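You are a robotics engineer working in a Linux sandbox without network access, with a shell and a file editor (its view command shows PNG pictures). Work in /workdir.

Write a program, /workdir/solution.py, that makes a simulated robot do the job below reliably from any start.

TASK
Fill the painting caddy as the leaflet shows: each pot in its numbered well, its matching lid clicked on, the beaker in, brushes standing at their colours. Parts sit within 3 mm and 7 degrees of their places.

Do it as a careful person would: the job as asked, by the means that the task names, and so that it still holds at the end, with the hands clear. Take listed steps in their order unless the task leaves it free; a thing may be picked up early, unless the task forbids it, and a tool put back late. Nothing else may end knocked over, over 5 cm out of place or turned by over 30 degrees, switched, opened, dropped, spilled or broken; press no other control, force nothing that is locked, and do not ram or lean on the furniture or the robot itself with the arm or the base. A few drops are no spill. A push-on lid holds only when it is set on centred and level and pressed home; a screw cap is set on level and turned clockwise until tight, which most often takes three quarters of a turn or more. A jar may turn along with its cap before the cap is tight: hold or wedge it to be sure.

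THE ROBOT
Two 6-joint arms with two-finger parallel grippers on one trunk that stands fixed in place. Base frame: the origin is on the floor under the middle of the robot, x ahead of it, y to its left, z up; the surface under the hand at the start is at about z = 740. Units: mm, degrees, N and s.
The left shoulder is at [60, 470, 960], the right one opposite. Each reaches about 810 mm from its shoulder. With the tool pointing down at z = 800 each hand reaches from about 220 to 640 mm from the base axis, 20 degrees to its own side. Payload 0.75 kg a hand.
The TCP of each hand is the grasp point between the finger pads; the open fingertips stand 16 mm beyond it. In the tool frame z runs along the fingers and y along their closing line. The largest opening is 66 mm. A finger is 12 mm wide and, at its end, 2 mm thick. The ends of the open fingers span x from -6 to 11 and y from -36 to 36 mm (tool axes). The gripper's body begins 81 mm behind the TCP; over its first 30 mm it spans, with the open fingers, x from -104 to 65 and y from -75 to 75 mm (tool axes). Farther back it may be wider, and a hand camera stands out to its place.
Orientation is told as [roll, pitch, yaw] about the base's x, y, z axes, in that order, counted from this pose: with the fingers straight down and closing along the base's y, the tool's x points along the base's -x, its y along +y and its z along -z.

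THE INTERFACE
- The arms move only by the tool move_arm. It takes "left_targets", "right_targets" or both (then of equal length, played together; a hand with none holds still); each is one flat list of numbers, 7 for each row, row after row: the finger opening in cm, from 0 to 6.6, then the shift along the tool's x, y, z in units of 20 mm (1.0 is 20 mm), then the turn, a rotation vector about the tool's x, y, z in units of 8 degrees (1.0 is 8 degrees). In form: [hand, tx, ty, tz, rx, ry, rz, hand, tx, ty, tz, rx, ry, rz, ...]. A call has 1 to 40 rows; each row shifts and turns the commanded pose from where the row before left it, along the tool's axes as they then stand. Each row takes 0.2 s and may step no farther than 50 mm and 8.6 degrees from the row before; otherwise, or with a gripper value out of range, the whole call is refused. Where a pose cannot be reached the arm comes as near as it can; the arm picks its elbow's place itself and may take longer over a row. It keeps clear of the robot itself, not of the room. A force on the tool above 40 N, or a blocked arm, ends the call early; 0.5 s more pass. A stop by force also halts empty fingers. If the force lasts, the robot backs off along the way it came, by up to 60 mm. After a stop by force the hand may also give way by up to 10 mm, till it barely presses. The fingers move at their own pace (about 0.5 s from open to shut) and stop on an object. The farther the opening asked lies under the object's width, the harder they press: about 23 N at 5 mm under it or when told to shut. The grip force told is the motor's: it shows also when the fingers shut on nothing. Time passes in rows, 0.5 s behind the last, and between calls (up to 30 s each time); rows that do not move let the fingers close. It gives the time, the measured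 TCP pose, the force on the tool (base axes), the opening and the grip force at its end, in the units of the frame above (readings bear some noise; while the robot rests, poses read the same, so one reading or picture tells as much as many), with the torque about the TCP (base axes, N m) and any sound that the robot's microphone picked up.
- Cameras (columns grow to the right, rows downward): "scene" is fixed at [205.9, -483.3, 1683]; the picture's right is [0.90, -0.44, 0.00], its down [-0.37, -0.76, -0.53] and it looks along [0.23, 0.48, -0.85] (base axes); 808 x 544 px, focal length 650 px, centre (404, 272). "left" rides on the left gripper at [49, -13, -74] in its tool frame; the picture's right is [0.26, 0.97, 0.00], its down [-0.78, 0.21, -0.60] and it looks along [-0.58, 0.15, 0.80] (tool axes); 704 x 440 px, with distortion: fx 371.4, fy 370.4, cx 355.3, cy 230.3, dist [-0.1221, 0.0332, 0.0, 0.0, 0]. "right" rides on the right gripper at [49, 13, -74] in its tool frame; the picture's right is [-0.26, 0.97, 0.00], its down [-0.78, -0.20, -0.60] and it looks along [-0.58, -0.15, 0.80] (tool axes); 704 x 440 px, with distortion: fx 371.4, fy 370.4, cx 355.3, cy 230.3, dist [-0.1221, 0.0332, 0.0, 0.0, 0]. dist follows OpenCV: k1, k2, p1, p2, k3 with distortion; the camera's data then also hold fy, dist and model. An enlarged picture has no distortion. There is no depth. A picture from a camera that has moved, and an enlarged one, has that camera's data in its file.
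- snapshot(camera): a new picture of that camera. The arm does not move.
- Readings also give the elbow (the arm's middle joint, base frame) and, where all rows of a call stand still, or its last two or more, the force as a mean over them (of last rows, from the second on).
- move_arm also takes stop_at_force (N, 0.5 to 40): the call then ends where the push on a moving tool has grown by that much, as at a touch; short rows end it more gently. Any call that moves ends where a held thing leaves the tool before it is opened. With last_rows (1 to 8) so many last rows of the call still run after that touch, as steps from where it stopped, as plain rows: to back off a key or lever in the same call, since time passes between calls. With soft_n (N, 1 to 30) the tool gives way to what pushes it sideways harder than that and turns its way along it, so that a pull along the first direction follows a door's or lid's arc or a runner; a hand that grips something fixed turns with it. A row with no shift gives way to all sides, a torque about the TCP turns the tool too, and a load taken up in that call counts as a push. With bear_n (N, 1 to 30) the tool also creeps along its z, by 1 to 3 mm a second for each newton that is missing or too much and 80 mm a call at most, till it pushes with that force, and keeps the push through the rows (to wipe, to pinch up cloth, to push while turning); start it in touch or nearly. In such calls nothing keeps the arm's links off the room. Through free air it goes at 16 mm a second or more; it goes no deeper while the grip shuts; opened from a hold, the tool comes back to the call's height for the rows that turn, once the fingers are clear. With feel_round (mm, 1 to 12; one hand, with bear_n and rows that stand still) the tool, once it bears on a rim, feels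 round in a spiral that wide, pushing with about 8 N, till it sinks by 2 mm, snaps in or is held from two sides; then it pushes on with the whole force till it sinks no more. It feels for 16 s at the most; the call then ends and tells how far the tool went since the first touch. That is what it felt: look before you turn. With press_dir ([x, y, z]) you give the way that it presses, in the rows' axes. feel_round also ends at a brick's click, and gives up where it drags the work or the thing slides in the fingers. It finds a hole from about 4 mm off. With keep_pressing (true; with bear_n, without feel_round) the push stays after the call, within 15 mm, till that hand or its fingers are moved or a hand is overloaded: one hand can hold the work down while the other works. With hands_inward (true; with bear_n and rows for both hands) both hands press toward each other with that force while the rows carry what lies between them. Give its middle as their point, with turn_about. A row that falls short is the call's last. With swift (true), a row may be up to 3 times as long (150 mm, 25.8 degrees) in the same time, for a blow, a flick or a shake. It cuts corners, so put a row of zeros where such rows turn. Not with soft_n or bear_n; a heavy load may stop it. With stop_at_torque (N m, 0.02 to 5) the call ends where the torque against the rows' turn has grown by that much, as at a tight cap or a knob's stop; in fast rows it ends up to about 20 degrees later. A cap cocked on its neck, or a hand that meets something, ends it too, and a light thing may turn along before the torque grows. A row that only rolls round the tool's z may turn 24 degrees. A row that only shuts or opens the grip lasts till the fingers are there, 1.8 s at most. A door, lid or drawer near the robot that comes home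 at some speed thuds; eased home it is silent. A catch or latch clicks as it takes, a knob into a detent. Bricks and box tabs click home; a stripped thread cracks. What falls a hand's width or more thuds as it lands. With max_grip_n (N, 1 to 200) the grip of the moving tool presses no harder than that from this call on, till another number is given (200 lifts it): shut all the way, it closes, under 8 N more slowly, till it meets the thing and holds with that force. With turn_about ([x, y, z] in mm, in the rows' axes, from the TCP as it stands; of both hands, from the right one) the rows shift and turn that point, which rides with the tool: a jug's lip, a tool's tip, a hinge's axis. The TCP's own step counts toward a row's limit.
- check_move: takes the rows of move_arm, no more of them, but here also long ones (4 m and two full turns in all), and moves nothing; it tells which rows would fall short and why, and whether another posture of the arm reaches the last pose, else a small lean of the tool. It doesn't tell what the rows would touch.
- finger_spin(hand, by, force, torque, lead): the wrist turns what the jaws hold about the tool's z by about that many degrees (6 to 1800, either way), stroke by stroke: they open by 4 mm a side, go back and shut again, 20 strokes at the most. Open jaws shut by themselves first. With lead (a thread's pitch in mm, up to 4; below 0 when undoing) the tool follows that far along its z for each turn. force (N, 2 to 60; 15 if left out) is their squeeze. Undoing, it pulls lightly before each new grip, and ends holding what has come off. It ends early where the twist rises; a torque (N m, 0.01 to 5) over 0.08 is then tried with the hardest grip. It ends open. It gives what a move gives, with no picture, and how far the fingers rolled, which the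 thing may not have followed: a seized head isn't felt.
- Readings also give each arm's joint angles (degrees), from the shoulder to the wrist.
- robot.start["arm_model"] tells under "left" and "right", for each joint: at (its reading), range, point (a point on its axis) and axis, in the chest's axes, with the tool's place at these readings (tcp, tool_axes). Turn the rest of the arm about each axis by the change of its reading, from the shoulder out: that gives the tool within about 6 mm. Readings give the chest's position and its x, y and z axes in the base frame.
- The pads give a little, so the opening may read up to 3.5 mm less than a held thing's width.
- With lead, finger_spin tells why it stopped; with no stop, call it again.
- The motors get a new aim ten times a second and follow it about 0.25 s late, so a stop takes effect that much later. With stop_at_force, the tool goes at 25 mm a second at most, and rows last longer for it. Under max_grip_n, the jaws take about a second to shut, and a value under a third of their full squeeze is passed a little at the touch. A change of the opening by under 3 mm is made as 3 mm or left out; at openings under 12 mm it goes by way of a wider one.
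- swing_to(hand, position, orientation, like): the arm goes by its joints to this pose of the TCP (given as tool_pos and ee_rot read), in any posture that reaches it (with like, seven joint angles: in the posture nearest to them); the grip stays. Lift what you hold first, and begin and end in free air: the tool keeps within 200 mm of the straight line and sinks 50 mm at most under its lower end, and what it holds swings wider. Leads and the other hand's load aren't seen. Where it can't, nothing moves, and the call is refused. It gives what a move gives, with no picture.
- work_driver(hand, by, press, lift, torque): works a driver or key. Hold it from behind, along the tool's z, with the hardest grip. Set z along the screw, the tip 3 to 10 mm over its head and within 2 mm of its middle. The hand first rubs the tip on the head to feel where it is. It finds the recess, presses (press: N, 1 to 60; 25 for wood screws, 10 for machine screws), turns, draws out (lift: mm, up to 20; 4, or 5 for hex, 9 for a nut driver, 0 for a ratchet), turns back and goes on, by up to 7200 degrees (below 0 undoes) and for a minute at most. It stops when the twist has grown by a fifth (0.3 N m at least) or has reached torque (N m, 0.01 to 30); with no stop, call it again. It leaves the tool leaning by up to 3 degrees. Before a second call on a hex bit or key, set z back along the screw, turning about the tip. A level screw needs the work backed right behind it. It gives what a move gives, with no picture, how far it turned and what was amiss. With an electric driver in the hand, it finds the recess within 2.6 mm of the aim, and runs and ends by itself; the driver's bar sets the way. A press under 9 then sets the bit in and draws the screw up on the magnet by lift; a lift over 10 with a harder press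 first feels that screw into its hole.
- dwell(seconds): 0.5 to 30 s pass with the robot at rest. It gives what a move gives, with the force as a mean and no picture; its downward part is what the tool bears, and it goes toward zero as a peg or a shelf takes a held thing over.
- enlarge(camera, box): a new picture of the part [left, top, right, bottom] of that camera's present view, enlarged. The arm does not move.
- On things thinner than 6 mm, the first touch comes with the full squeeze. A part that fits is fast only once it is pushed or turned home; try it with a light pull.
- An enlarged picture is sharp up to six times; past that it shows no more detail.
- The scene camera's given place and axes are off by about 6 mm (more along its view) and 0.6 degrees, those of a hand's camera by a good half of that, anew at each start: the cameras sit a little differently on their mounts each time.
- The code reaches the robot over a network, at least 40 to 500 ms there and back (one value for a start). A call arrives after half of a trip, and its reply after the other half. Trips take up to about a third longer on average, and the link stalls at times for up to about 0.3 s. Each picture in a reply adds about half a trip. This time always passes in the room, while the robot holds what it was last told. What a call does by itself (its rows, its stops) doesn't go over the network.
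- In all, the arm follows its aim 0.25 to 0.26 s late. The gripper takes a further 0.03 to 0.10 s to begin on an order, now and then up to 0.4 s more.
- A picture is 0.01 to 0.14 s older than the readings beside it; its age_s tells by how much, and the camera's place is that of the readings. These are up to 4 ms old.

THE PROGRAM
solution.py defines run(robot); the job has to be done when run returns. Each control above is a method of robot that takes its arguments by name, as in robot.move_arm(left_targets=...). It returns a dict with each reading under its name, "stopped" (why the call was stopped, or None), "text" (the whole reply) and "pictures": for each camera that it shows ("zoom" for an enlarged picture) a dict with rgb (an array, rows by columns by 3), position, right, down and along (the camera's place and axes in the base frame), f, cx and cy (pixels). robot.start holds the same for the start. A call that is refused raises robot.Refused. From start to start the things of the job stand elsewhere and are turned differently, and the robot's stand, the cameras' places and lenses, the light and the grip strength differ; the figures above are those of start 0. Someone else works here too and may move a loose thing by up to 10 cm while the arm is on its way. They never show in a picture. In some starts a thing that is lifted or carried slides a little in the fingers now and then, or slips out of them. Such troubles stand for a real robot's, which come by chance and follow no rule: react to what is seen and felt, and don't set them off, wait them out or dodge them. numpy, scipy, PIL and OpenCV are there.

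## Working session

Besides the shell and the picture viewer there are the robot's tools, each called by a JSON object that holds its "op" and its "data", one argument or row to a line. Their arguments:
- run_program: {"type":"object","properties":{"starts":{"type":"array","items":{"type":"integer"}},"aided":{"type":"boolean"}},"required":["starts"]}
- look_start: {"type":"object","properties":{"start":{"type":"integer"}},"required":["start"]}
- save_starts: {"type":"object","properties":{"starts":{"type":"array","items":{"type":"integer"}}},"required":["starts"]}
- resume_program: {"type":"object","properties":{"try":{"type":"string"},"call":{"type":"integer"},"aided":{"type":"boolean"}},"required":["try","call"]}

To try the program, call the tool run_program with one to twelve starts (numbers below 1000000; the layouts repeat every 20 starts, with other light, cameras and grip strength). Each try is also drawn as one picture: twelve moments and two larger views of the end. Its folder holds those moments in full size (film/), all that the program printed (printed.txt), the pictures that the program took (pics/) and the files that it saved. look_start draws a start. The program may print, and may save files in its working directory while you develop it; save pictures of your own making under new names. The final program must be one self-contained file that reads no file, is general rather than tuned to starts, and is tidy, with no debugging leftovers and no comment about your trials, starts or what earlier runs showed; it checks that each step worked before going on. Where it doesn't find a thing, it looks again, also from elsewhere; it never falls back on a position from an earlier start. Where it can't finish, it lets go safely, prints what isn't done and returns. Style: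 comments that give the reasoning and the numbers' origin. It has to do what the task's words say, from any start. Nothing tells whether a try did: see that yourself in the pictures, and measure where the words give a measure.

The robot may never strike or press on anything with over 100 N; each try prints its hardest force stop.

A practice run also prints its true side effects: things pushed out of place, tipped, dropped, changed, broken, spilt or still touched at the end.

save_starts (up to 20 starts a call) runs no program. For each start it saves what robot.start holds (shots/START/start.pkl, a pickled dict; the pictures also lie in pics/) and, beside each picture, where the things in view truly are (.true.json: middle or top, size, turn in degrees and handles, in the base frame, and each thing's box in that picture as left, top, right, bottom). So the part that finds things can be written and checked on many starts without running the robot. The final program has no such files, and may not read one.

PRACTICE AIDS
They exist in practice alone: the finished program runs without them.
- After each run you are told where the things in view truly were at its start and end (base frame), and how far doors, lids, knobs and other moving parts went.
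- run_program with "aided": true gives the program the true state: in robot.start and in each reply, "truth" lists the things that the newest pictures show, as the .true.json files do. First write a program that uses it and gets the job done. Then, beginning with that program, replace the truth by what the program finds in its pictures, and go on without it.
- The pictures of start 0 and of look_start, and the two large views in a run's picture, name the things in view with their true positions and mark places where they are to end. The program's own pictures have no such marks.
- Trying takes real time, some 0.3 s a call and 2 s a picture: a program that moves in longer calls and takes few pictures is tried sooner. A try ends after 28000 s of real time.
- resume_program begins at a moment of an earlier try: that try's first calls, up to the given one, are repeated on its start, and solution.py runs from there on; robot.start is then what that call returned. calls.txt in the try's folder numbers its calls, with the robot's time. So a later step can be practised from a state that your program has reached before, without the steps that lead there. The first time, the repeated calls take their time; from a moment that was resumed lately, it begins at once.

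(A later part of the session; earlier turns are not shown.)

```bash
cd /workdir; cat src/90_job.py
```

```text
# ---------------------------------------------------------------- the job

HANDHOLD = vec(150, -30, 26)        # in the wall between the beaker's well and the caddy's end
WALL = PLATE[0] - BEAKER_WELL[0] - BEAKER_WELL_RADIUS
MAX_SHIFT = 42.0                    # the caddy has to end within 50 mm of where it stood


def towed(caddy, step):
    """Where the caddy goes when its handhold is drawn by a short step: it trails and turns. The 163 mm are
    the measured radius at which the table's friction acts on it."""
    lever = cross(UP, caddy.R @ HANDHOLD) / 163
    shift = np.linalg.solve(np.eye(3) + np.outer(lever, lever), step)
    return Pose(caddy.p + shift, rz(lever @ shift / 163 / DEG) @ caddy.R)


class Job(Handler):

    def __init__(self, robot):
        super().__init__(robot)
        self.caddy_home = None      # where the caddy stood before the robot drew it

    # ---- bringing the caddy within reach

    def overreach(self, caddy):
        """How far the worst of the empty places lies beyond easy reach."""
        return max(norm((caddy.out(thing.place) - self.arms[thing.shape is BRUSH].shoulder)[:2]) - EASY_REACH[thing.shape]
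                   for thing in self.things if not thing.placed)

    def plan_tow(self, home):
        """The caddy's poses along the straight pull that helps most; none if no pull is worth while."""
        best = (self.overreach(self.caddy) - 3, [])
        for direction in (180, 165, 195, 150, 210, 135):
            path = [self.caddy]
            while len(path) < 22 and self.overreach(path[-1]) > 0:
                pose = towed(path[-1], 4 * rz(direction)[:, 0])
                if norm(pose.p - home.p) > MAX_SHIFT or abs(pose.minus(home)[5]) > 20:
                    break
                path.append(pose)
            cost = max(0, self.overreach(path[-1])) + 0.05 * len(path)
            if cost < best[0]:
                best = (cost, path[1:])
        return best[1]

    def handhold(self, caddy):
        """The right arm's posture with a finger on either side of the wall, and the point between them."""
        arm, point = self.right, vec(3, 0, 10)
        for lean in range(9, 48, 3):
            R = caddy.R @ rz(90) @ ry(180 - lean)
            q = arm.joints(Pose(caddy.out(HANDHOLD) - R @ point, R))
            if arm.spare(q) > 3:
                return q, point
        raise Trouble("the caddy is out of reach")

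    def bring_caddy_near(self):
        """Draw the caddy a little toward the robot if its far places are out of easy reach."""
        arm = self.right
        for _ in range(4):
            path = self.plan_tow(self.caddy_home) if self.overreach(self.caddy) > 7 and not self.beaker.placed else []
            if not path:
                return
            log("tow", self.overreach(self.caddy), len(path), path[-1].minus(self.caddy_home))  #D
            self.clear_way(path)
            q, point = self.handhold(self.caddy)
            tool = arm.tool(q)
            self.travel(arm, arm.solve(q, tool.shifted(-60 * tool.axis)), WALL + 18)
            seen = self.caddy_in(self.look(arm))
            if not seen:
                self.caddy_has_moved(arm)
                continue
            q, point = self.handhold(seen)
            self.close_in(arm, q, point, 13)
            arm.follow(arm.sweep(arm.q, q, 8), touching=True)
            self.shut_on(arm, q, point, WALL + 3)       # the well's side is hollow, so it grips wider
            # No more than 44 mm at a time, so that it cannot go too far even if it does not turn.
            path, held, postures = path[:11], self.caddy.inverse() * arm.tool(), [arm.q]
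            for pose in path:
                postures.append(arm.solve(postures[-1], pose * held, point))
            arm.follow(postures[1:], touching=True)
            arm.relax()
            arm.set_fingers(WALL + 18)
            self.draw_back(arm)
            self.refind_caddy(arm, path[-1])

    def caddy_has_moved(self, arm):
        """Find the caddy again. Where someone else has put it is its place from now on."""
        was = self.caddy
        self.refind_caddy(arm, was)
        if norm(self.caddy.p - was.p) > 12:
            self.caddy_home = self.caddy

    def clear_way(self, path):
        """Move aside what stands where the caddy or the hand that draws it will pass."""
        arm, boxes = self.right, [box for pose in path[::3] + path[-1:] for box in caddy_boxes(pose)[:1]]
        held = self.caddy.inverse() * arm.tool(self.handhold(self.caddy)[0])
        hand = np.vstack([(pose * held).out(hand_points(arm, WALL + 18)) for pose in [self.caddy] + path])
        boxes.append((path[-1], vec(120, -130, 0), vec(200, 0, 30)))
        for thing in self.loose():
            if thing.pose and thing.shape is not BRUSH:
                if (Room([], boxes[:-1]).gap(thing.pose.out(body_points(thing.shape)), table=False) < 14
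                        or Room([(thing.pose.p, thing.shape.radius, thing.shape.height)], []).gap(hand) < 5):
                    self.relay(thing, boxes)

    # ---- into the caddy

    def line_up_round(self, thing, q, clear):
        """Bring the held thing over its place; give where its foot belongs as the hand's camera shows it."""
        arm = self.left
        # From this height the camera sees the place beyond the thing.
        self.travel(arm, self.upright_at(arm, q, self.caddy.out(thing.place) + (clear + 28) * UP), step=32)
        view = self.look(arm)
        self.see_hold(arm, view)
        caddy = self.caddy_in(view)
        if thing.shape is LID:
            # The pot has some play in its well.
            pot = self.pots[self.lids.index(thing)]
            expected = Pose((caddy or self.caddy).out(pot.place))
            fit = POT.fit([view], expected, (1.5, 1.5, 0.4, 0.3, 0.3, 0.01), 1.5 if caddy else 2.5,
                          self.cylinders([pot]), WELL_DEPTH + 1)
            log("  pot", fit.agree, fit.visible, fit.pose.p - expected.p)  #D
            if fit.share > 0.55 and fit.agree > 15:
                return fit.pose.out(thing.place - pot.place)
        return caddy.out(thing.place) if caddy else None

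    def line_up_brush(self, brush, q, clear):
        """Bring the held brush over its hole; give where its foot belongs by the right arm's readings. The
        right camera sees neither its end nor the hole, so the left one measures both, from two sides."""
        arm, place = self.right, self.caddy.out(brush.place)
        self.travel(arm, self.upright_at(arm, q, place + (clear + 58) * UP), step=32)      # over the beaker's rim
        self.see_hold(arm, self.look(arm))
        for _ in range(3):
            arm.follow(arm.sweep(arm.q, self.upright_at(arm, q, place + (clear + 12) * UP), 12))
            views = [self.watch(place + (clear + 10) * UP, swings) for swings in ((-40, -30, -20, -10), (20, 10, 0))]
            if not all(views):
                return None
            seen, tool = self.measure_brush(views), arm.tool()
            tilt = angle_between(seen.axis, UP)
            arm.hold = tool.inverse() * pivoted(tool * arm.hold, tool, aligning((tool * arm.hold).axis, seen.axis))
            if tilt < 3:
                return place - (seen.p - tool.out(arm.hold.p))
        raise Trouble(f"the {brush} does not stay upright in the fingers")

    def measure_brush(self, views):
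        """The held brush's pose in the left camera's pictures. The readings may be 10 mm off here, and a
        fit finds a thin thing only from 3 mm."""
        arm, covers, steps = self.right, self.cylinders(), (-9, -4.5, 0, 4.5, 9)
        tool, best = arm.tool(), None
        for tip in (0, 6, -6, 12, -12):
            pose = pivoted(tool * arm.hold, tool, turn(tip * tool.R[:, 1]))
            for shifts in (itertools.product(steps, steps, (0,)), np.outer((-6, -3, 0, 3, 6), UP)):
                fit = max((BRUSH.fit(views, pose.shifted(vec(*shift)), (4, 4, 4, 1.5, 1.5, 0.01), 2.5, covers)
                           for shift in shifts), key=lambda f: f.agree)
                pose = fit.pose
            if not best or fit.agree > best.agree:
                best = fit
            if best.share > 0.72:
                break
        log("  brush", best.agree, best.visible, best.pose.minus(tool * arm.hold), tip)  #D
        if best.share < 0.6:
            raise Trouble(f"the {arm.held} is not to be seen over its hole")
        return best.pose

    def watch(self, end, swings):
        """A picture of the held brush's end by the left camera, as steep as can be and with nothing before
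        it; its pose is corrected by the caddy in it. None if the caddy is not where it was."""
        arm, room, covers = self.left, self.room(), self.cylinders()
        other = self.right.tool().out(hand_points(self.right, self.right.width))
        room.cylinders += [(p, 25, 25) for p in other[::2]] + [(end, BRUSH.radius, BRUSH.height)]
        ways = []
        for swing, lean, distance in itertools.product(swings, range(20, 61, 10), (200, 250, 300)):
            q = arm.posture(end, lean, arm.mount.out(unit(vec(0, -0.25, 1)) * distance), swing)
            if arm.spare(q) > 2 and room.gap_along(arm, [q], hand_points(arm, OPEN)) > 20:
                hidden = any(behind_cylinder(np.array([end, end - 10 * UP]), arm.eye(q).p, foot, radius + 7, height + 3).any()
                             for foot, radius, height in covers)
                ways.append((100 * hidden + lean - abs(swing) + distance / 20, q))
        if not ways:
            raise Trouble("no view of the brush's end is within reach")
        self.travel(arm, min(ways, key=lambda way: way[0])[1], OPEN, beside=True)
        view = self.look(arm)
        view.hide(other[:48], margin=5)
        view.hide(other[48:], margin=5)
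        caddy = self.caddy_in(view)
        if caddy:
            view.pose = self.caddy * caddy.inverse() * view.pose
            return view
        return None

    def put_in(self, thing, grip):
        """Line the held thing up with its place and push it home."""
        arm, q = grip.arm, grip.there
        depth = {LID: 8.0, BRUSH: HOLE_DEPTH}.get(thing.shape, WELL_DEPTH)      # from the first touch to home
        for _ in range(4):
            place = (self.line_up_brush if thing.shape is BRUSH else self.line_up_round)(thing, q, depth)
            if place is None:
                self.caddy_has_moved(self.left)
                continue
            ready = self.upright_at(arm, q, place + (depth + 3) * UP)
            arm.follow(arm.sweep(arm.q, ready, 10))
            miss = arm.settle(ready, arm.hold.p, within=0.7, tries=8, weight=(1, 1, 0.5))
            log("  ready", miss)  #D
            if self.push_home(arm, ready, place, depth):
                self.let_go(arm)
                thing.pose, thing.clicked = None, arm.clicked
                return self.draw_back(arm)
            arm.follow(arm.sweep(arm.q, self.upright_at(arm, ready, place + (depth + 8) * UP), 5), touching=True)
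        raise Trouble(f"the {thing} does not go in")

    def push_home(self, arm, q, place, depth):
        """First lightly, for a thing that sits on the rim stays high and must not be forced."""
        home = self.upright_at(arm, q, place)
        if arm.held.shape is not LID:
            entered = self.upright_at(arm, q, place + (depth - 7) * UP)
            high = self.push_down(arm, entered, 1)
            if 3.5 < high < 6.3:
                high = self.push_down(arm, entered, 5)      # it is on the chamfer, which can guide it in
            if high > 3.5 or self.push_down(arm, home, 3) > 3:
                return False
            # It would have gone down just as well if the caddy had been taken from under it.
            return arm.held.shape is BRUSH or self.caddy_is_there(arm)
        # A lid rests 1.5 mm above home, and snaps on at about 14 N.
        if self.push_down(arm, home, 3) > 4.5:
            return False
        for force in (16, 22, 28):
            self.push_down(arm, home, force)
            if arm.clicked:
                return True
        return False

    def caddy_is_there(self, arm):
        view = self.look(arm)
        view.hide((arm.tool() * arm.hold).out(body_points(arm.held.shape)), margin=6)
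        fit = self.match_caddy(view)
        return fit.visible < 25 or fit.share > 0.5

    def shows(self, view, thing):
        """Whether the picture shows the thing in its place, within the task's 3 mm and 7 degrees."""
        caddy = self.caddy_in(view)
        if not caddy:
            return False
        sunk = {LID: 0.0, BRUSH: HOLE_DEPTH + 1}.get(thing.shape, WELL_DEPTH + 1)
        expected = Pose(caddy.out(thing.place))
        fit = thing.shape.fit([view], expected, (2, 2, 2, 3, 3, 0.01), 1.5, self.cylinders([thing]), sunk)
        # It is measured where it shows; too deep it cannot be.
        off = fit.pose.out(sunk * UP) - expected.out(sunk * UP)
        log("  check", thing, fit.agree, fit.visible, np.r_[off, fit.pose.minus(expected)[3:]], colour_of(view, thing.shape, fit.pose))  #D
        return (fit.share > 0.55 and fit.agree > 20 and norm(off * (1, 1, off[2] > 0)) < 3
                and angle_between(fit.pose.axis, UP) < 7 and colour_of(view, thing.shape, fit.pose) in (thing.colour, None))

    def stands_in_place(self, thing, from_here=False):
        """Look whether a thing is in its place; a poor picture is followed by others."""
        thing.placed = True     # so that the hand keeps clear of it
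        top = self.caddy.out(thing.place + min(thing.shape.height, 70) * UP)
        thing.placed = (from_here and self.shows(self.look(self.left), thing)) or any(
            self.shows(self.look_at(self.left, top, distance, lean, swing=swing), thing)
            for distance, lean, swing in ((200, 20, 0), (230, 30, -25), (260, 10, 20)))
        return thing.placed

    def fit_in(self, thing):
        log("=====", thing)  #D
        if not thing.pose:
            # It may have gone into its place before a step failed; but a lid that has fallen there is not on.
            if (thing.shape is not LID or thing.clicked) and self.stands_in_place(thing):
                return
            if thing.clicked:
                raise Trouble(f"the {thing} has clicked on but is not to be seen in its place")
            self.find(thing, thing.lost_at)
        self.bring_caddy_near()
        self.put_in(thing, self.fetch_brush(thing) if thing.shape is BRUSH else self.fetch_round(thing))
        if not self.stands_in_place(thing, thing.shape is not BRUSH):
            raise Trouble(f"the {thing} is not in its place")

    # ---- the whole of it

    def put_aside(self, arm):
        """Put the held thing on a free part of the table."""
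        thing = arm.held
        arm.shift((HOLE_DEPTH + 6 if thing.shape is BRUSH else WELL_DEPTH + 6) * UP, arm.hold.p, 5)
        if thing.shape is BRUSH:
            lean = 90 - angle_between(UP, arm.hold.axis)
            for pose in self.free_beds(thing):
                q = self.over_brush(pose, lean, pinch(lean, BRUSH.radius - 1.7))
                if arm.spare(q) > 2:
                    self.lay_down(q)
                    return self.draw_back(arm)
        else:
            lean, room = bearing(-arm.hold.axis[[2, 0]]), self.room()
            for spot in self.free_spots(thing, on_table(arm.tool().p)):
                q = self.approach(arm, thing.shape, spot, lean, room, 6)
                if q is not None:
                    return self.set_down(arm, q, spot)
        raise Trouble(f"there is no room to put the {thing} down")

    def recover(self, gently):
        """After a step that has failed: put down what is still held, and draw the hands back."""
        for arm in self.arms:
            if arm in self.parked:
                continue
            arm.relax()
            thing = arm.held
            if thing and gently and not arm.has_dropped():
                self.put_aside(arm)
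                continue
            arm.held = None
            arm.set_fingers(min(OPEN, max(arm.opening, arm.width + 13)))
            self.draw_back(arm)
            if thing:
                thing.pose, thing.lies_at, thing.lost_at = None, BRUSH.radius, arm.tool().p

    def persist(self, step, *arguments):
        """Do a step, and try it afresh when it fails; tell whether it has worked."""
        for _ in range(4):
            try:
                step(*arguments)
                return True
            except (Trouble, self.robot.Refused) as trouble:
                log("TROUBLE", trouble)  #D
                reason = trouble
                self.make_safe()
                if isinstance(trouble, Lost):
                    break
        print(f"A step has not worked: {reason}.")
        return False

    def make_safe(self):
        """Empty the hands. What cannot be put aside is let go of at the last, wherever it is."""
        for attempt in range(4):
            try:
                return self.recover(attempt < 3)
            except (Trouble, self.robot.Refused) as trouble:
                log("TROUBLE in recovery", trouble)  #D
                continue

    def inspect(self):
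        """Look over the whole of the caddy again; a pot is checked by its lid."""
        things = [thing for thing in self.things if thing.placed]
        things = [thing for thing in things if thing.shape is not POT or not self.lids[self.pots.index(thing)].placed]
        for x in (-100, 0, 110):
            view = self.look_at(self.left, self.caddy.out((x, 10, PLATE[2] + 20)), 250, 20)
            things = [thing for thing in things if not self.shows(view, thing)]
        for thing in things:
            self.stands_in_place(thing)

    def fill_caddy(self):
        if not self.persist(self.calibrate):
            return
        self.caddy_home = self.caddy
        self.persist(self.read_dots)
        self.persist(self.survey)
        dump(self, "survey")  #D
        for _ in range(2):
            # What fails gets a second turn before the next of the leaflet's stages begins.
            for thing in 2 * self.pots + 2 * self.lids + 2 * [self.beaker] + 2 * self.brushes:
                if not thing.placed and (thing.shape is not LID or self.pots[self.lids.index(thing)].placed):
                    self.persist(self.fit_in, thing)
                    dump(self, str(thing).replace(" ", "_"))  #D
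            self.persist(self.inspect)
            if not self.loose():
                return


def run(robot):
    job = Job(robot)
    job.fill_caddy()
    for arm in job.arms:
        job.persist(job.park, arm)
    missing = [str(thing) for thing in job.things if not thing.placed]
    log("DONE" if not missing else "NOT DONE", missing)  #D
    print("Not in place: " + ", ".join(missing) + "." if missing else "The caddy is filled.")
```

```bash
cd /workdir; cat src/70_cell.py src/60_room.py
```

```text
# ---------------------------------------------------------------- looking and moving about

class Cell:
    """The robot and what it knows of the table."""

    def __init__(self, robot):
        self.robot = robot
        self.left, self.right = self.arms = [Arm(robot, "left"), Arm(robot, "right")]
        self.calibration = Calibration(self.arms)
        self.caddy = None
        self.rack = {}          # a box round each brush's slot
        self.parked = set()
        self.survey_views = itertools.cycle([(370, -5), (300, 12), (420, 5)])       # distance and lean
        self.pots = [Thing(POT, paint, well - WELL_DEPTH * UP) for paint, well in zip(PAINTS, WELLS)]
        self.lids = [Thing(LID, pot.colour, pot.place + 28 * UP) for pot in self.pots]      # on the pot's shoulder
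        self.beaker = Thing(BEAKER, "white", BEAKER_WELL - WELL_DEPTH * UP)
        self.brushes = [Thing(BRUSH, colour, hole - HOLE_DEPTH * UP) for colour, hole in zip(HANDLES, HOLES)]
        self.things = self.pots + self.lids + [self.beaker] + self.brushes                  # the leaflet's order

    # ---- what is where

    def cylinders(self, without=()):
        standing = []
        for thing in self.things:
            if thing in without or any(arm.held is thing for arm in self.arms):
                continue
            if thing.placed:
                standing.append((self.caddy.out(thing.place), thing.shape.radius, thing.shape.height))
            elif thing.pose and thing.shape is not BRUSH:
                standing.append((thing.pose.p, thing.shape.radius, thing.shape.height))
        return standing

    def room(self, without=(), rack=True):
        boxes = (caddy_boxes(self.caddy) if self.caddy else []) + (list(self.rack.values()) if rack else [])
        for brush in self.brushes:
            if brush.pose and not brush.placed and brush not in without and self.right.held is not brush:
                frame = Pose(brush.pose.p, rz(bearing(brush.pose.axis)))
                boxes.append((frame, vec(0, -7, 0), vec(160, 7, 7)))
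        return Room(self.cylinders(without), boxes)

    # ---- moving

    def travel(self, arm, goal, opening=None, step=40.0, beside=False):
        """Go to a posture through free air. The other arm makes room unless it works `beside`."""
        other = self.arms[arm is self.left]
        if not beside and other not in self.parked:
            self.park(other)
        self.parked.discard(arm)
        for tries_left in (2, 1, 0):
            try:
                return arm.follow(self.route(arm, goal, step), opening)
            except Stall:
                if not tries_left:
                    raise

    def route(self, arm, goal, step):
        """The lowest way to a posture that keeps the hand and its load 14 mm clear, else the clearest."""
        points = hand_points(arm, arm.width if arm.held else OPEN)
        if arm.held:
            points = np.vstack([points, arm.hold.out(body_points(arm.held.shape))])
        room, best, enough = self.room(), (-math.inf, []), 14
        if norm(arm.tool(goal).p - arm.tool().p) < 60:      # a short way need be no clearer than its ends
            enough = min(enough, *(room.gap_along(arm, [q], points) - 1 for q in (arm.q, goal)))
        for height in (0, 800, 820, 840, 860, 885, 910, 950, 1000, 1050):
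            stops = [arm.q, arm.raised(arm.q, height), arm.raised(goal, height), goal]
            legs = [arm.sweep(a, b, step) if abs(a - b).max() > 0.01 else [] for a, b in zip(stops, stops[1:])]
            gap = room.gap_along(arm, stops[1:2] + legs[1], points)
            if gap > best[0]:
                best = (gap, legs[0] + legs[1] + legs[2])
            if gap >= enough:
                break
        return best[1] or [goal]

    def park(self, arm):
        """Above the arm's own corner of the table, out of the other one's way."""
        if arm not in self.parked:
            self.travel(arm, arm.posture(vec(330, -430 * arm.sign, 960), 10), beside=True)
            self.parked.add(arm)

    # ---- looking

    def look(self, arm):
        view = View(self.robot.snapshot(camera=arm.side)["pictures"][arm.side], arm.eye())
        view.hide_fingers(arm.mount, arm.width)
        view.balance(arm.casts)
        mark(self, arm)  #D
        return view

    def look_at(self, arm, point, distance, lean=0, roll=0, swing=0):
        """A picture with `point` just above the gap between the fingertips; from farther off or with more
        lean if need be."""
        room, hand = self.room(), hand_points(arm, OPEN)
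        if arm.held:
            hand = np.vstack([hand, arm.hold.out(body_points(arm.held.shape))])
        for more, lean in itertools.product(range(0, 200, 25), range(lean, 75, 3)):
            q = arm.posture(point, lean, arm.mount.out(unit(vec(0, -0.25, 1)) * (distance + more)), swing, roll)
            if arm.spare(q) > 2 and arm.tool(q).p[2] > TABLE + 105 and room.gap_along(arm, [q], hand) > 20:
                self.travel(arm, q, None if arm.held else OPEN)
                view = self.look(arm)
                if arm.held:
                    view.hide((arm.tool() * arm.hold).out(body_points(arm.held.shape)), margin=10)
                return view
        raise Trouble("no view of that place is within reach")

    def match_caddy(self, view):
        fit = fit_edges([view], self.caddy, caddy_outline(self.cylinders()), (2, 2, 1, 0.3, 0.3, 0.4), (10, 7, 5, 3, 2))
        log("  caddy_in", fit.agree, fit.visible, fit.pose.minus(self.caddy))  #D
        return fit

    def caddy_in(self, view):
        """The caddy's pose as this very picture has it, if it stands where it did; else None. What is
        measured against it is free of the arm's errors."""
        fit = self.match_caddy(view)
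        return fit.pose if fit.agree > 25 and fit.share > 0.7 else None

    def find_caddy(self, view, near, doubt):
        """Fit the caddy where it is expected, else search for it; None if it is not in the picture."""
        covers = self.cylinders()
        fit = fit_edges([view], near, caddy_outline(covers), (10, 10, 10, 3, 3, 3), (14, 10, 6, 4, 3, 2))
        if fit.share < 0.75:
            fit = search_caddy(view, near, doubt, [cover for cover in covers if cover[0][2] < TABLE + 5])
        log("caddy", fit.agree, fit.visible, fit.pose.minus(near))  #D
        return fit if fit.share > 0.65 and fit.agree > 100 else None

    def calibrate(self):
        """Each camera looks at its own fingers, and then at the caddy with every joint in a new place."""
        for arm in self.arms:
            self.park(arm)
        for arm in self.arms:
            for _ in range(3):
                view = View(self.robot.snapshot(camera=arm.side)["pictures"][arm.side], arm.mount)
                fit = fit_edges([view], Pose(), finger_outline(arm.width), (4, 4, 4, 0.2, 0.2, 0.2), (40, 30, 20, 10, 5, 3))
                log("fingers", fit.agree, fit.visible)  #D
                if fit.share > 0.8:
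                    self.calibration.add_fingers(arm, fit)
                    break
                self.look_at(arm, vec(450, -300 * arm.sign, TABLE), 300)
            if not self.caddy:
                self.discover_caddy(arm)
            sights = 0
            for lean, roll, distance in ((5, 0, 380), (-5, 0, 260), (35, -70, 330), (45, 140, 330), (30, 0, 230)):
                view = self.look_at(arm, self.caddy.out((40 * arm.sign, 0, PLATE[2])), distance, lean, roll * arm.sign)
                fit = self.find_caddy(view, self.caddy, 4)
                if fit:
                    self.calibration.add_caddy(arm, view, fit)
                    self.caddy = self.calibration.caddy
                    sights += 1
            if sights < 3:
                raise Trouble(f"the {arm.side} camera has not seen the caddy well enough")
        log(self.calibration.x)  #D

    def discover_caddy(self, arm):
        """Search the middle of the table, and then to either side of it."""
        for x, y in ((560, 60), (560, 220), (560, -100), (430, 60)):
            near = Pose((x, y, TABLE), rz(-90))
            view = self.look_at(arm, near.out((-40, 0, PLATE[2])), 400, 15)
            fit = self.find_caddy(view, near, 4)
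            if fit:
                self.calibration.caddy_moved(fit.pose)
                self.calibration.add_caddy(arm, view, fit)
                self.caddy = self.calibration.caddy
                return
        raise Trouble("the caddy is not to be seen")

    def refind_caddy(self, arm, near):
        """Measure the caddy's place afresh, after it has been moved."""
        for lean, distance in ((10, 330), (30, 400), (0, 420)):
            view = self.look_at(arm, near.out((20 * arm.sign, 0, PLATE[2])), distance, lean)
            fit = self.find_caddy(view, near, 0)
            if fit:
                self.calibration.caddy_moved(fit.pose)
                self.calibration.add_caddy(arm, view, fit)
                self.caddy = self.calibration.caddy
                return
        raise Trouble("the caddy is not to be seen")

    def read_dots(self):
        """Give each brush the hole behind the dot of its colour, and put them in order from the left."""
        for distance, lean in ((260, 10), (330, 25), (220, 30)):
            view = self.look_at(self.right, self.caddy.out(DOTS[1]), distance, lean)
            caddy = self.caddy_in(view)
            if caddy:
                dots = [view.colours(caddy.out(dot + 3 * ring(8)))[0] for dot in DOTS]
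                colours = [handle_of(np.median(dot, 0)) if len(dot) else None for dot in dots]
                log("dots", colours, [hue_saturation_value(np.median(dot, 0)) for dot in dots])  #D
                if set(colours) == set(HANDLES):
                    for brush, colour in zip(self.brushes, colours):
                        brush.colour = colour
                    return
        raise Trouble("the dots at the brush holes cannot be read")

    def notice(self, view, things, centre, half):
        """Note where those of the things are that the picture shows near `centre`; give them."""
        sights = []
        for shape in {thing.shape for thing in things} - {BRUSH}:
            for colour, fit in spot_round(view, shape, centre, half):
                sights += [(thing, fit) for thing in things if (thing.shape, thing.colour) == (shape, colour)]
        brushes = [thing for thing in things if thing.shape is BRUSH]
        if brushes and view.pose.p[1] < 150:
            for colour, fit in spot_brushes(view, centre + brushes[0].lies_at * UP, half):
                sights += [(brush, fit) for brush in brushes if brush.colour == colour]
        noticed = []
        for thing, fit in sorted(sights, key=lambda sight: -sight[1].share):
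            top = fit.pose.out((0, 0, 0 if thing.shape is BRUSH else thing.shape.height))
            sight = view.pose.p - top
            over_plate = self.caddy.into(top + sight * max(0, TABLE + PLATE[2] - top[2]) / sight[2])
            # A well is a circle too, and at a shallow angle so is many a thing.
            if thing in noticed or (abs(over_plate[:2]) < PLATE[:2]).all() or unit(sight)[2] < 0.42:
                continue
            same = thing.pose and norm(fit.pose.p - thing.pose.p) < 12
            if not thing.pose or (norm(sight) < thing.seen_from if same else fit.share > thing.match - 0.03):
                log("  seen", thing, fit.pose.p, fit.agree, fit.visible, round(norm(sight)), "" if not thing.pose else fit.pose.p - thing.pose.p)  #D
                for other in self.loose():
                    if other.shape is thing.shape and other.pose and norm(other.pose.p - fit.pose.p) < 12:
                        other.pose = None       # it has been moved, or mistaken for this one
                thing.pose, thing.seen_from, thing.match = fit.pose, norm(sight), fit.share
                if thing in self.rack:
                    racked = Room([], self.rack.values()).gap(fit.pose.out([(0, 0, 70)]) - 20 * UP, table=False) < 0
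                    thing.lies_at = RACK_HEIGHT if racked else BRUSH.radius
            noticed.append(thing)
        for lid, pot in itertools.product(self.lids, self.pots):
            # From straight above and in a glare, a pot can pass for a lid.
            if lid.pose and pot.pose and not pot.placed and norm(lid.pose.p - pot.pose.p) < 26:
                lid.pose = None
        return noticed

    def loose(self):
        return [thing for thing in self.things if not thing.placed and all(arm.held is not thing for arm in self.arms)]

    def survey(self, wanted=None):
        """Look over the table: from a few places, and from more while a wanted thing is missing."""
        usual = [(self.left, p) for p in ((390, 470), (600, 470), (610, 280), (400, 240))] + \
                [(self.right, p) for p in ((400, -60), (610, -140), (590, -350), (380, -330))]
        more = [(self.right, p) for p in ((480, -230), (470, -470), (700, -250), (320, -180), (520, -40))] + \
               [(self.left, p) for p in ((500, 360), (490, 570), (700, 380), (650, 150), (320, 350), (350, 80))]
        distance, lean = next(self.survey_views)
        for n, (arm, (x, y)) in enumerate(usual + more):
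            missing = [thing for thing in wanted or self.loose() if not thing.pose]
            if not missing and (wanted or n >= len(usual)):
                break
            view = self.look_at(arm, vec(x, y, TABLE), distance, lean)
            self.notice(view, self.loose(), vec(x + 50, y, TABLE), 270)
        for brush in self.brushes:
            if brush.pose and brush not in self.rack:
                # The rack reaches 22 mm to either side of each brush, from 12 to 133 mm along it.
                self.rack[brush] = (Pose(brush.pose.p, rz(bearing(brush.pose.axis))), vec(10, -24, 0), vec(135, 24, 3))


# ---------------------------------------------------------------- keeping clear

def hand_points(arm, opening):
    """Points on the outside of the hand, in the tool frame; the first 32 are on the slim part of the fingers."""
    points = [finger_corners(opening, side, back) for back in (0, 9, 19, 30, 40, 50) for side in (1, -1)]
    points.append([(x, side * (opening / 2 + y), z) for x in (-22, 23) for y in (6, 42) for z in (-37, -62)
                   for side in (1, -1)])
    points.append([(x, y, -81) for x in (-25, 25) for y in range(-75, 76, 15)])                    # the rail
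    points.append([(x, 13 * arm.sign + y, z) for x, z in ((42, -62), (57, -69), (66, -82), (55, -110))
                   for y in (-10, 0, 10)])                                                         # the camera
    points.append([(x, y, z) for x in (-45, -65, -85, -104) for y in (-22, 0, 22) for z in (-81, -111)])  # a box
    points.append([(x, y, z) for x in (-35, 35) for y in (-35, 0, 35) for z in (-140, -200)])      # the wrist
    return np.vstack(points).astype(float)


def body_points(shape):
    if shape is BRUSH:
        return np.vstack([ring(4) * np.interp(s, BRUSH.ALONG, BRUSH.RADII) + s * UP for s in range(0, 161, 10)])
    return np.vstack([ring(12) * shape.radius + z * UP for z in (0, shape.height)] + [vec(0, 0, 0)])


class Room:
    """What stands on the table, as upright cylinders (foot, radius, height) and boxes (frame, low, high)."""

    def __init__(self, cylinders, boxes):
        self.cylinders, self.boxes = cylinders, boxes

    def gap(self, points, table=True):
        """How far the nearest of the points is from anything; below 0 it is inside."""
        gap = points[:, 2].min() - TABLE if table else 999.0
        for foot, radius, height in self.cylinders:
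            d = points - foot
            gap = min(gap, np.maximum(np.hypot(d[:, 0], d[:, 1]) - radius, d[:, 2] - height).min())
        for frame, low, high in self.boxes:
            d = frame.into(points)
            gap = min(gap, np.maximum((low - d)[:, :2].max(1), (d - high).max(1)).min())
        return float(gap)

    def gap_along(self, arm, path, points):
        """The least gap of points that ride with the tool along a path of postures."""
        path = path[:1] + [a + (b - a) * t for a, b in zip(path, path[1:]) for t in (1 / 3, 2 / 3, 1)]
        return self.gap(np.vstack([arm.tool(q).out(points) for q in path]))


def caddy_boxes(caddy):
    return [(caddy, -PLATE, PLATE), (caddy, BLOCK_LOW, BLOCK_HIGH)]
```

```bash
cd /workdir; cat src/30_camera.py src/40_caddy.py
```

```text
# ---------------------------------------------------------------- pictures

FINGER_COLOUR = vec(1.11, 1, 0.915)     # the black fingers' red, green and blue, as most cameras show them


def finger_corners(width, side, back):
    """A finger's section `back` mm behind its tip. It is a wedge, as measured in the hand's pictures."""
    x = (-1.0 - 0.352 * back, 8.8 + 0.203 * back)
    y = (width / 2 + 0.096 * back, width / 2 + 2.2 + 0.425 * back)
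    return np.array([[a, side * b, 16 - back] for a in x for b in y])


class View:
    """One picture, with the pose of its camera in the base frame."""

    def __init__(self, picture, pose):
        self.pose = pose
        self.rgb = cv2.GaussianBlur(np.asarray(picture["rgb"], np.float32), (0, 0), 0.8)
        self.size = vec(*self.rgb.shape[1::-1])
        self.focal = vec(picture["f"], picture.get("fy", picture["f"]))
        self.centre = vec(picture["cx"], picture["cy"])
        self.k = np.asarray(picture.get("dist", (0, 0)), float)[:2]
        self.hidden = np.zeros(self.rgb.shape[:2], np.uint8)
        self.gain = np.ones(3)

    def project(self, points, pose=None):
        c = (pose or self.pose).into(points)
        xy = np.clip(c[..., :2] / np.maximum(c[..., 2:], 1.0), -3, 3)
        r2 = (xy ** 2).sum(-1, keepdims=True)
        return self.centre + self.focal * xy * (1 + self.k[0] * r2 + self.k[1] * r2 ** 2)

    def sample(self, pixels, image=None, outside=None):
        pixels = np.asarray(pixels, np.float32)
        grid = pixels if pixels.ndim == 3 else pixels.reshape(1, -1, 2)
        mode = cv2.BORDER_REPLICATE if outside is None else cv2.BORDER_CONSTANT
        values = cv2.remap(self.rgb if image is None else image, grid, None, cv2.INTER_LINEAR,
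                           borderMode=mode, borderValue=outside or 0)
        return values if pixels.ndim == 3 else values[0]

    def clear(self, pixels):
        """Whether the pixels lie in the picture and are not covered by the hand."""
        return self.sample(pixels, self.hidden, outside=255) == 0

    def colours(self, points):
        """The colours at those of the points that are in sight, and which these are."""
        if not len(points):
            return np.zeros((0, 3)), np.zeros(0, bool)
        pixels = self.project(points)
        shown = self.clear(pixels)
        return np.minimum(self.sample(pixels)[shown] * self.gain, 255), shown

    def hide(self, points, pose=None, margin=3):
        """Cover the hull of some points."""
        hull = cv2.convexHull(np.round(self.project(points, pose)).astype(np.int32))
        cv2.fillConvexPoly(self.hidden, hull, 255)
        cv2.polylines(self.hidden, [hull], True, 255, 2 * margin)

    def hide_fingers(self, mount, width):
        for side in (1, -1):
            for back in range(0, 70, 10):
                self.hide(np.vstack([finger_corners(width, side, b) for b in (back, back + 10)]), mount)
            # From 50 mm behind the tip the finger widens into its root.
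            root = [(x, side * (width / 2 + y), z) for x in (-22, 23) for y in (4, 42) for z in (-37, -62)]
            self.hide(np.array(root, float), mount)

    def balance(self, casts):
        """Take the camera's cast out of the colours that are read. The fingers show it, as they never burn
        out; `casts` gathers it from picture to picture. No channel is lowered, so a burnt one stays so."""
        fingers = self.rgb[cv2.erode(self.hidden, np.ones((41, 41))) > 0]
        casts.append(unit(np.median(fingers[::5], 0) / FINGER_COLOUR))
        cast = np.median(casts, 0)
        self.gain = cast.max() / cast

    def plan(self, centre, half, step, pose=None):
        """The picture as seen from above on the level plane through `centre`: colours, what is
        visible, and the point at each cell."""
        x, y = (np.arange(-h, h + step / 2, step) for h in half)
        points = centre + np.stack(np.broadcast_arrays(x[:, None], y[None, :], 0.0), -1)
        pixels = self.project(points, pose)
        ahead = (pose or self.pose).into(points)[..., 2] > 20
        return self.sample(pixels), self.clear(pixels) & ahead, points


def brightness(rgb):
    return rgb @ np.float32([0.3, 0.5, 0.2])


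def darker(profiles):
    """Edge strength where the picture darkens along the profiles, as a share of its brightness."""
    light = brightness(profiles)
    return -2 * np.gradient(light, axis=1) / (light.mean(1, keepdims=True) + 12)


def paler(profiles):
    """Edge strength where the picture turns white along the profiles: its weakest channel rises."""
    return 2 * np.gradient(profiles.min(2), axis=1) / (profiles.max(2).mean(1, keepdims=True) + 12)


def changing(profiles):
    """Edge strength for any change of colour."""
    return 1.3 * np.linalg.norm(np.gradient(profiles, axis=1), axis=2) / (profiles.max(2).mean(1, keepdims=True) + 12)


def find_edges(view, pixels, normals, reach, strength):
    """The best edge within `reach` pixels along each normal: found or not, and its pixel."""
    s = np.arange(-reach - 0.5, reach + 0.75, 0.5)
    along = pixels[:, None] + s[None, :, None] * normals[:, None]
    edge = strength(view.sample(along))
    peak = (edge[:, 1:-1] >= edge[:, :-2]) & (edge[:, 1:-1] >= edge[:, 2:])
    score = edge[:, 1:-1] * peak * view.clear(along)[:, 1:-1] * np.exp(-0.5 * (s[1:-1] / reach) ** 2)
    k, i = score.argmax(1) + 1, np.arange(len(pixels))
    a, b, c = edge[i, k - 1], edge[i, k], edge[i, k + 1]
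    offset = s[k] + 0.25 * np.clip((a - c) / np.minimum(a - 2 * b + c, -1e-6), -2, 2)
    return score.max(1) > 0.02, pixels + offset[:, None] * normals


class Fit:
    """A pose fitted to edges: how many of the model's visible points agree, and the information matrix."""

    def __init__(self, pose, agree, visible, information):
        self.pose, self.agree, self.visible, self.information = pose, agree, visible, information
        self.share = agree / max(visible, 1)


def fit_edges(views, pose, outline, spread, reaches, prior=None):
    """Fit a body's pose to its edges in the views.

    outline(pose, view) gives edge points and tangents in the base frame and the kind of edge to look
    for; seen from the camera, the body's inside is left of the tangent. `spread` is how far the pose is
    expected to be from `prior` (shift and turn along the base axes)."""
    prior, hold = prior or pose, np.diag(1 / np.asarray(spread, float) ** 2)
    agree, visible, information = 0, 0, np.zeros((6, 6))
    for reach in reaches:
        matches, visible = [], 0
        for view in views:
            points, tangents, strength = outline(pose, view)
            pixels = view.project(points)
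            normals = unit(view.project(points + 0.1 * tangents) - pixels)[:, ::-1] * (1, -1)
            shown = view.clear(pixels) & (view.pose.into(points)[:, 2] > 15)
            # Where both sides are burnt out to white, no edge can show.
            shown &= np.min([view.sample(pixels + s * normals).min(1) for s in (-2.5, 0, 2.5)], 0) < 232
            found, at = find_edges(view, pixels, normals, reach, strength)
            visible += int(shown.sum())
            found &= shown
            matches.append((view, pose.into(points[found]), at[found], normals[found]))
        if sum(len(m[1]) for m in matches) < 8:
            return Fit(pose, 0, visible, np.zeros((6, 6)))
        for _ in range(3):
            misses, slopes = [], []
            for view, body, at, normals in matches:
                points = pose.out(body)
                pixels = view.project(points)
                slope = np.stack([((view.project(points + 0.01 * e) - pixels) * normals).sum(1) * 100
                                  for e in np.eye(3)], 1)
                misses.append(((at - pixels) * normals).sum(1))
                slopes.append(np.c_[slope, cross(points - pose.p, slope) * DEG])
            miss, J = np.concatenate(misses), np.vstack(slopes)
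            # Edges are found to about 0.3 pixel, but neighbours share their errors: count each as 1.
            weight = 1 / (1 + (miss / max(0.5, reach / 4)) ** 2)
            information = (J.T * weight) @ J
            pose = pose.nudged(np.linalg.solve(information + hold, J.T @ (weight * miss) + hold @ prior.minus(pose)))
        agree = int((abs(miss) < 1.0).sum())
    return Fit(pose, agree, visible, information)


def finger_outline(width):
    """The three edges of each finger that stand out against the background, in the tool frame."""
    points, tangents = [], []
    for side in (1, -1):
        tip, mid, far = (finger_corners(width, side, back) for back in (0, 22, 40))
        for a, b, n in ((mid[3], tip[3], 12), (tip[2], tip[0], 6), (tip[0], far[0], 12)):
            points.append(a + np.linspace(0.12, 0.88, n)[:, None] * (b - a))
            tangents.append(np.tile(unit(b - a) * side, (n, 1)))
    points, tangents = np.vstack(points), np.vstack(tangents)
    return lambda pose, view: (pose.out(points), tangents @ pose.R.T, darker)


# ---------------------------------------------------------------- the caddy
# Its frame lies on the table under its middle: x runs from well 1 to well 4, y from the row 5-8 to the
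# row 1-4. All sizes were measured in enlarged pictures.

PLATE = vec(160, 75, 30)                    # half length, half width, height
BLOCK_LOW, BLOCK_HIGH = vec(72, 22, 30), vec(160, 70, 48)
WELLS = [vec(-128 + 56 * i, y, PLATE[2]) for y in (42, -26) for i in range(4)]
BEAKER_WELL = vec(116, -30, PLATE[2])
HOLES = [vec(86 + 30 * i, 52, BLOCK_HIGH[2]) for i in range(3)]
DOTS = [hole - (0, 19, 0) for hole in HOLES]
WELL_DEPTH, HOLE_DEPTH = 14.0, 32.0        # as felt
WELL_RADIUS, BEAKER_WELL_RADIUS, HOLE_RADIUS, DOT_RADIUS = 16.5, 24.5, 4.8, 6.9


def caddy_edges(eye):
    """The caddy's edges as seen from `eye`, in its frame: points, tangents, and which are painted dots."""
    points, tangents, dots = [], [], []

    def circle(centre, radius, chamfer, depth, n):
        # The dark inside begins at the chamfer's lower edge, unless its upper edge hides that.
        out = ring(n)
        upper = centre + (radius + chamfer) * out
        hides = ((eye - upper) * out).sum(1) * depth > (eye - upper)[:, 2] * chamfer
        points.append(np.where(hides[:, None], upper, centre + radius * out - depth * UP))
        tangents.append(cross(UP, out))
        dots.extend([depth == 0] * n)

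    def border(corners, z):
        for a, b in zip(corners, corners[1:]):
            a, b = vec(*a, z), vec(*b, z)
            n = int(norm(b - a) / 5)
            points.append(a + (np.arange(n)[:, None] + 0.5) / n * (b - a))
            tangents.append(np.tile(unit(b - a), (n, 1)))
            dots.extend([False] * n)

    for well in WELLS:
        circle(well, WELL_RADIUS, 0.85, 1.25, 28)
    circle(BEAKER_WELL, BEAKER_WELL_RADIUS, 0.9, 1.25, 40)
    for hole, dot in zip(HOLES, DOTS):
        circle(hole, HOLE_RADIUS, 1.4, 1.4, 12)
        circle(dot, DOT_RADIUS, 0, 0, 14)
    (x, y, z), (x0, y0, _), (x1, y1, z1) = PLATE, BLOCK_LOW, BLOCK_HIGH
    border([(x, y0), (x, -y), (-x, -y), (-x, y), (x0, y)], z)
    border([(x0, y0), (x0, y1), (x1, y1), (x1, y0), (x0, y0)], z1)
    return np.vstack(points), np.vstack(tangents), np.array(dots)


def behind_block(points, eye):
    """Whether the line of sight to each point passes through the brush block."""
    d = eye - points
    d[abs(d) < 1e-6] = 1e-6
    t = np.stack([(BLOCK_LOW + 0.3 - points) / d, (BLOCK_HIGH - (0.3, 0.3, 2.0) - points) / d])
    return np.maximum(t.min(0).max(1), 0) < t.max(0).min(1)


def behind_cylinder(points, eye, foot, radius, height):
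    """Whether the line of sight to each point passes through an upright cylinder."""
    d, c = eye - points, foot - points
    rise = np.maximum(d[:, 2], 1e-3)
    nearest = (c[:, :2] * d[:, :2]).sum(1) / ((d[:, :2] ** 2).sum(1) + 1e-9)
    low, high = np.maximum(c[:, 2] / rise, 0), np.minimum((c[:, 2] + height) / rise, 1)
    t = np.clip(nearest, low, np.maximum(low, high))
    return (high > low) & (np.linalg.norm(t[:, None] * d[:, :2] - c[:, :2], axis=1) < radius)


def caddy_outline(covers=()):
    """The caddy's outline for fit_edges, less what the upright cylinders `covers` hide."""
    def outline(pose, view):
        eye = pose.into(view.pose.p)
        points, tangents, dots = caddy_edges(eye)
        shown = ~behind_block(points, eye)
        points = pose.out(points)
        for foot, radius, height in covers:
            shown &= ~behind_cylinder(points, view.pose.p, foot, radius + 1.5, height + 1)
        dots = dots[shown, None]
        return points[shown], tangents[shown] @ pose.R.T, lambda p: np.where(dots, changing(p), darker(p))
    return outline


def search_caddy(view, near, doubt, covers=()):
    """Find the caddy within 140 mm and 36 degrees of the pose `near`. The camera may be tilted by
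    `doubt` degrees more or less than it is thought to be."""
    step, guesses = 2.5, []
    points, tangents, dots = caddy_edges(vec(0, 0, 1e4))
    flat = ~dots & (points[:, 2] < PLATE[2] + 1)
    points, inward = points[flat], cross(UP, tangents[flat])
    tilts = [(a, b, 0) for a in (-doubt, 0, doubt) for b in (-doubt, 0, doubt)] if doubt else [(0, 0, 0)]
    for tilt, rise in itertools.product(tilts, (-10, 10) if doubt else (0,)):
        eye = view.pose.nudged(vec(0, 0, rise, *tilt))
        rgb, seen, cells = view.plan(near.p + PLATE[2] * UP, (320, 320), step, eye)
        light = cv2.GaussianBlur(np.log(brightness(rgb) + 12), (0, 0), 1.3)
        slope = np.dstack(np.gradient(light))
        slope *= (cv2.erode(seen.astype(np.uint8), np.ones((5, 5))) / (np.linalg.norm(slope, axis=2) + 0.04))[..., None]
        for yaw in bearing(near.R[:, 0]) + np.arange(-36, 37, 4):
            pattern = np.zeros((145, 145, 2), np.float32)
            cell = np.round((points @ rz(yaw).T)[:, :2] / step).astype(int) + 72
            pattern[cell[:, 0], cell[:, 1]] = -(inward @ rz(yaw).T)[:, :2]
            _, best, _, (j, i) = cv2.minMaxLoc(cv2.matchTemplate(slope.astype(np.float32), pattern, cv2.TM_CCORR))
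            found = Pose(cells[i + 72, j + 72] - PLATE[2] * UP, rz(yaw))
            guesses.append((best, view.pose * eye.inverse() * found))
    guesses.sort(key=lambda g: -g[0])
    fits = [fit_edges([view], pose, caddy_outline(covers), (30, 30, 30, 5, 5, 5), (10, 8, 6, 4, 3, 2))
            for _, pose in guesses[:8]]
    return max(fits, key=lambda f: f.agree)


# ---------------------------------------------------------------- self-calibration

class Calibration:
    """The readings are some degrees off, nearly all of it by a fixed offset in each joint and in each
    camera's mount. The caddy is a body of known shape, so every picture of it measures the camera's true
    pose. All such pictures together give the offsets, the mounts and the caddy's place by least squares.

    Unknowns: for each arm 6 joint offsets and 6 for the mount; then x, y, z and turn of the caddy for
    each spell in which it has stood still."""

    # Expected sizes of the offsets, and of the mount's shift and turn (the task's figures).
    ARM_SPREAD = vec(1.5, 1.5, 2, 3, 3, 3, 3, 3, 4, 0.3, 0.3, 0.3)
    # What fixed offsets do not explain of a camera's pose: play and flex.
    POSE_NOISE = vec(0.45, 0.45, 0.45, 0.08, 0.08, 0.08)

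    def __init__(self, arms):
        self.arms, self.sights, self.finger_sights = arms, [], []
        self.x = np.zeros(12 * len(arms))

    @property
    def caddy(self):
        return self.caddy_at(len(self.x) - 4)

    def caddy_at(self, k):
        return Pose(self.x[k:k + 3], rz(self.x[k + 3]))

    def caddy_moved(self, pose):
        self.x = np.r_[self.x, pose.p[:2], TABLE, bearing(pose.R[:, 0])]

    def add_fingers(self, arm, fit):
        """`fit` is the tool's pose as the camera shows it, with the camera at arm.mount."""
        self.finger_sights.append((arm, fit.pose.inverse() * arm.mount, self.as_camera(fit, arm.mount)))
        self.adjust()

    def add_caddy(self, arm, view, fit):
        spread = np.linalg.inv(self.as_camera(fit, view.pose) + 1e-6 * np.eye(6)) + np.diag(self.POSE_NOISE ** 2)
        self.sights.append((arm, arm.q_read, len(self.x) - 4, fit.pose.inverse() * view.pose, np.linalg.inv(spread)))
        self.adjust()

    @staticmethod
    def as_camera(fit, camera):
        """The information on a body's pose, restated for the pose of the camera that sees it."""
        A = np.eye(6)
        A[:3, 3:] = cross(np.eye(3), fit.pose.p - camera.p).T * DEG
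        return A.T @ fit.information @ A

    def adjust(self):
        for _ in range(3):
            n, x = len(self.x), self.x
            spread = np.r_[np.tile(self.ARM_SPREAD, len(self.arms)), np.tile((1e3, 1e3, 0.3, 1e3), n // 4)][:n]
            usual = np.where(spread > 100, x, np.where(np.arange(n) < 12 * len(self.arms), 0, TABLE))
            H, g = np.diag(spread ** -2.0), (usual - x) / spread ** 2

            def add(J, miss, information):
                information = information / (1 + miss @ information @ miss / 25)     # outliers count less
                H[:] += J.T @ information @ J
                g[:] += J.T @ information @ miss

            for arm, mount, information in self.finger_sights:
                k, J = 12 * self.arms.index(arm), np.zeros((6, n))
                J[:, k + 6:k + 12] = np.eye(6)
                add(J, mount.minus(arm.mount), information)
            for arm, q_read, spell, seen, information in self.sights:
                k, J = 12 * self.arms.index(arm), np.zeros((6, n))
                tool, axes, pivots = chain(arm.shoulder, q_read + arm.offsets)
                eye, caddy = tool * arm.mount, self.caddy_at(spell)
                J[:, k:k + 6] = jacobian(eye.p, axes, pivots)
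                J[:3, k + 6:k + 9] = J[3:, k + 9:k + 12] = tool.R
                J[:3, spell:spell + 3] = -np.eye(3)
                J[:, spell + 3] = -np.r_[cross(UP, eye.p - caddy.p) * DEG, UP]
                add(J, (caddy * seen).minus(eye), information)
            self.x = x + np.linalg.solve(H, g)
            for k, arm in enumerate(self.arms):
                arm.offsets = self.x[12 * k:12 * k + 6]
                arm.mount = camera_mount(arm.sign).nudged(self.x[12 * k + 6:12 * k + 12])
```

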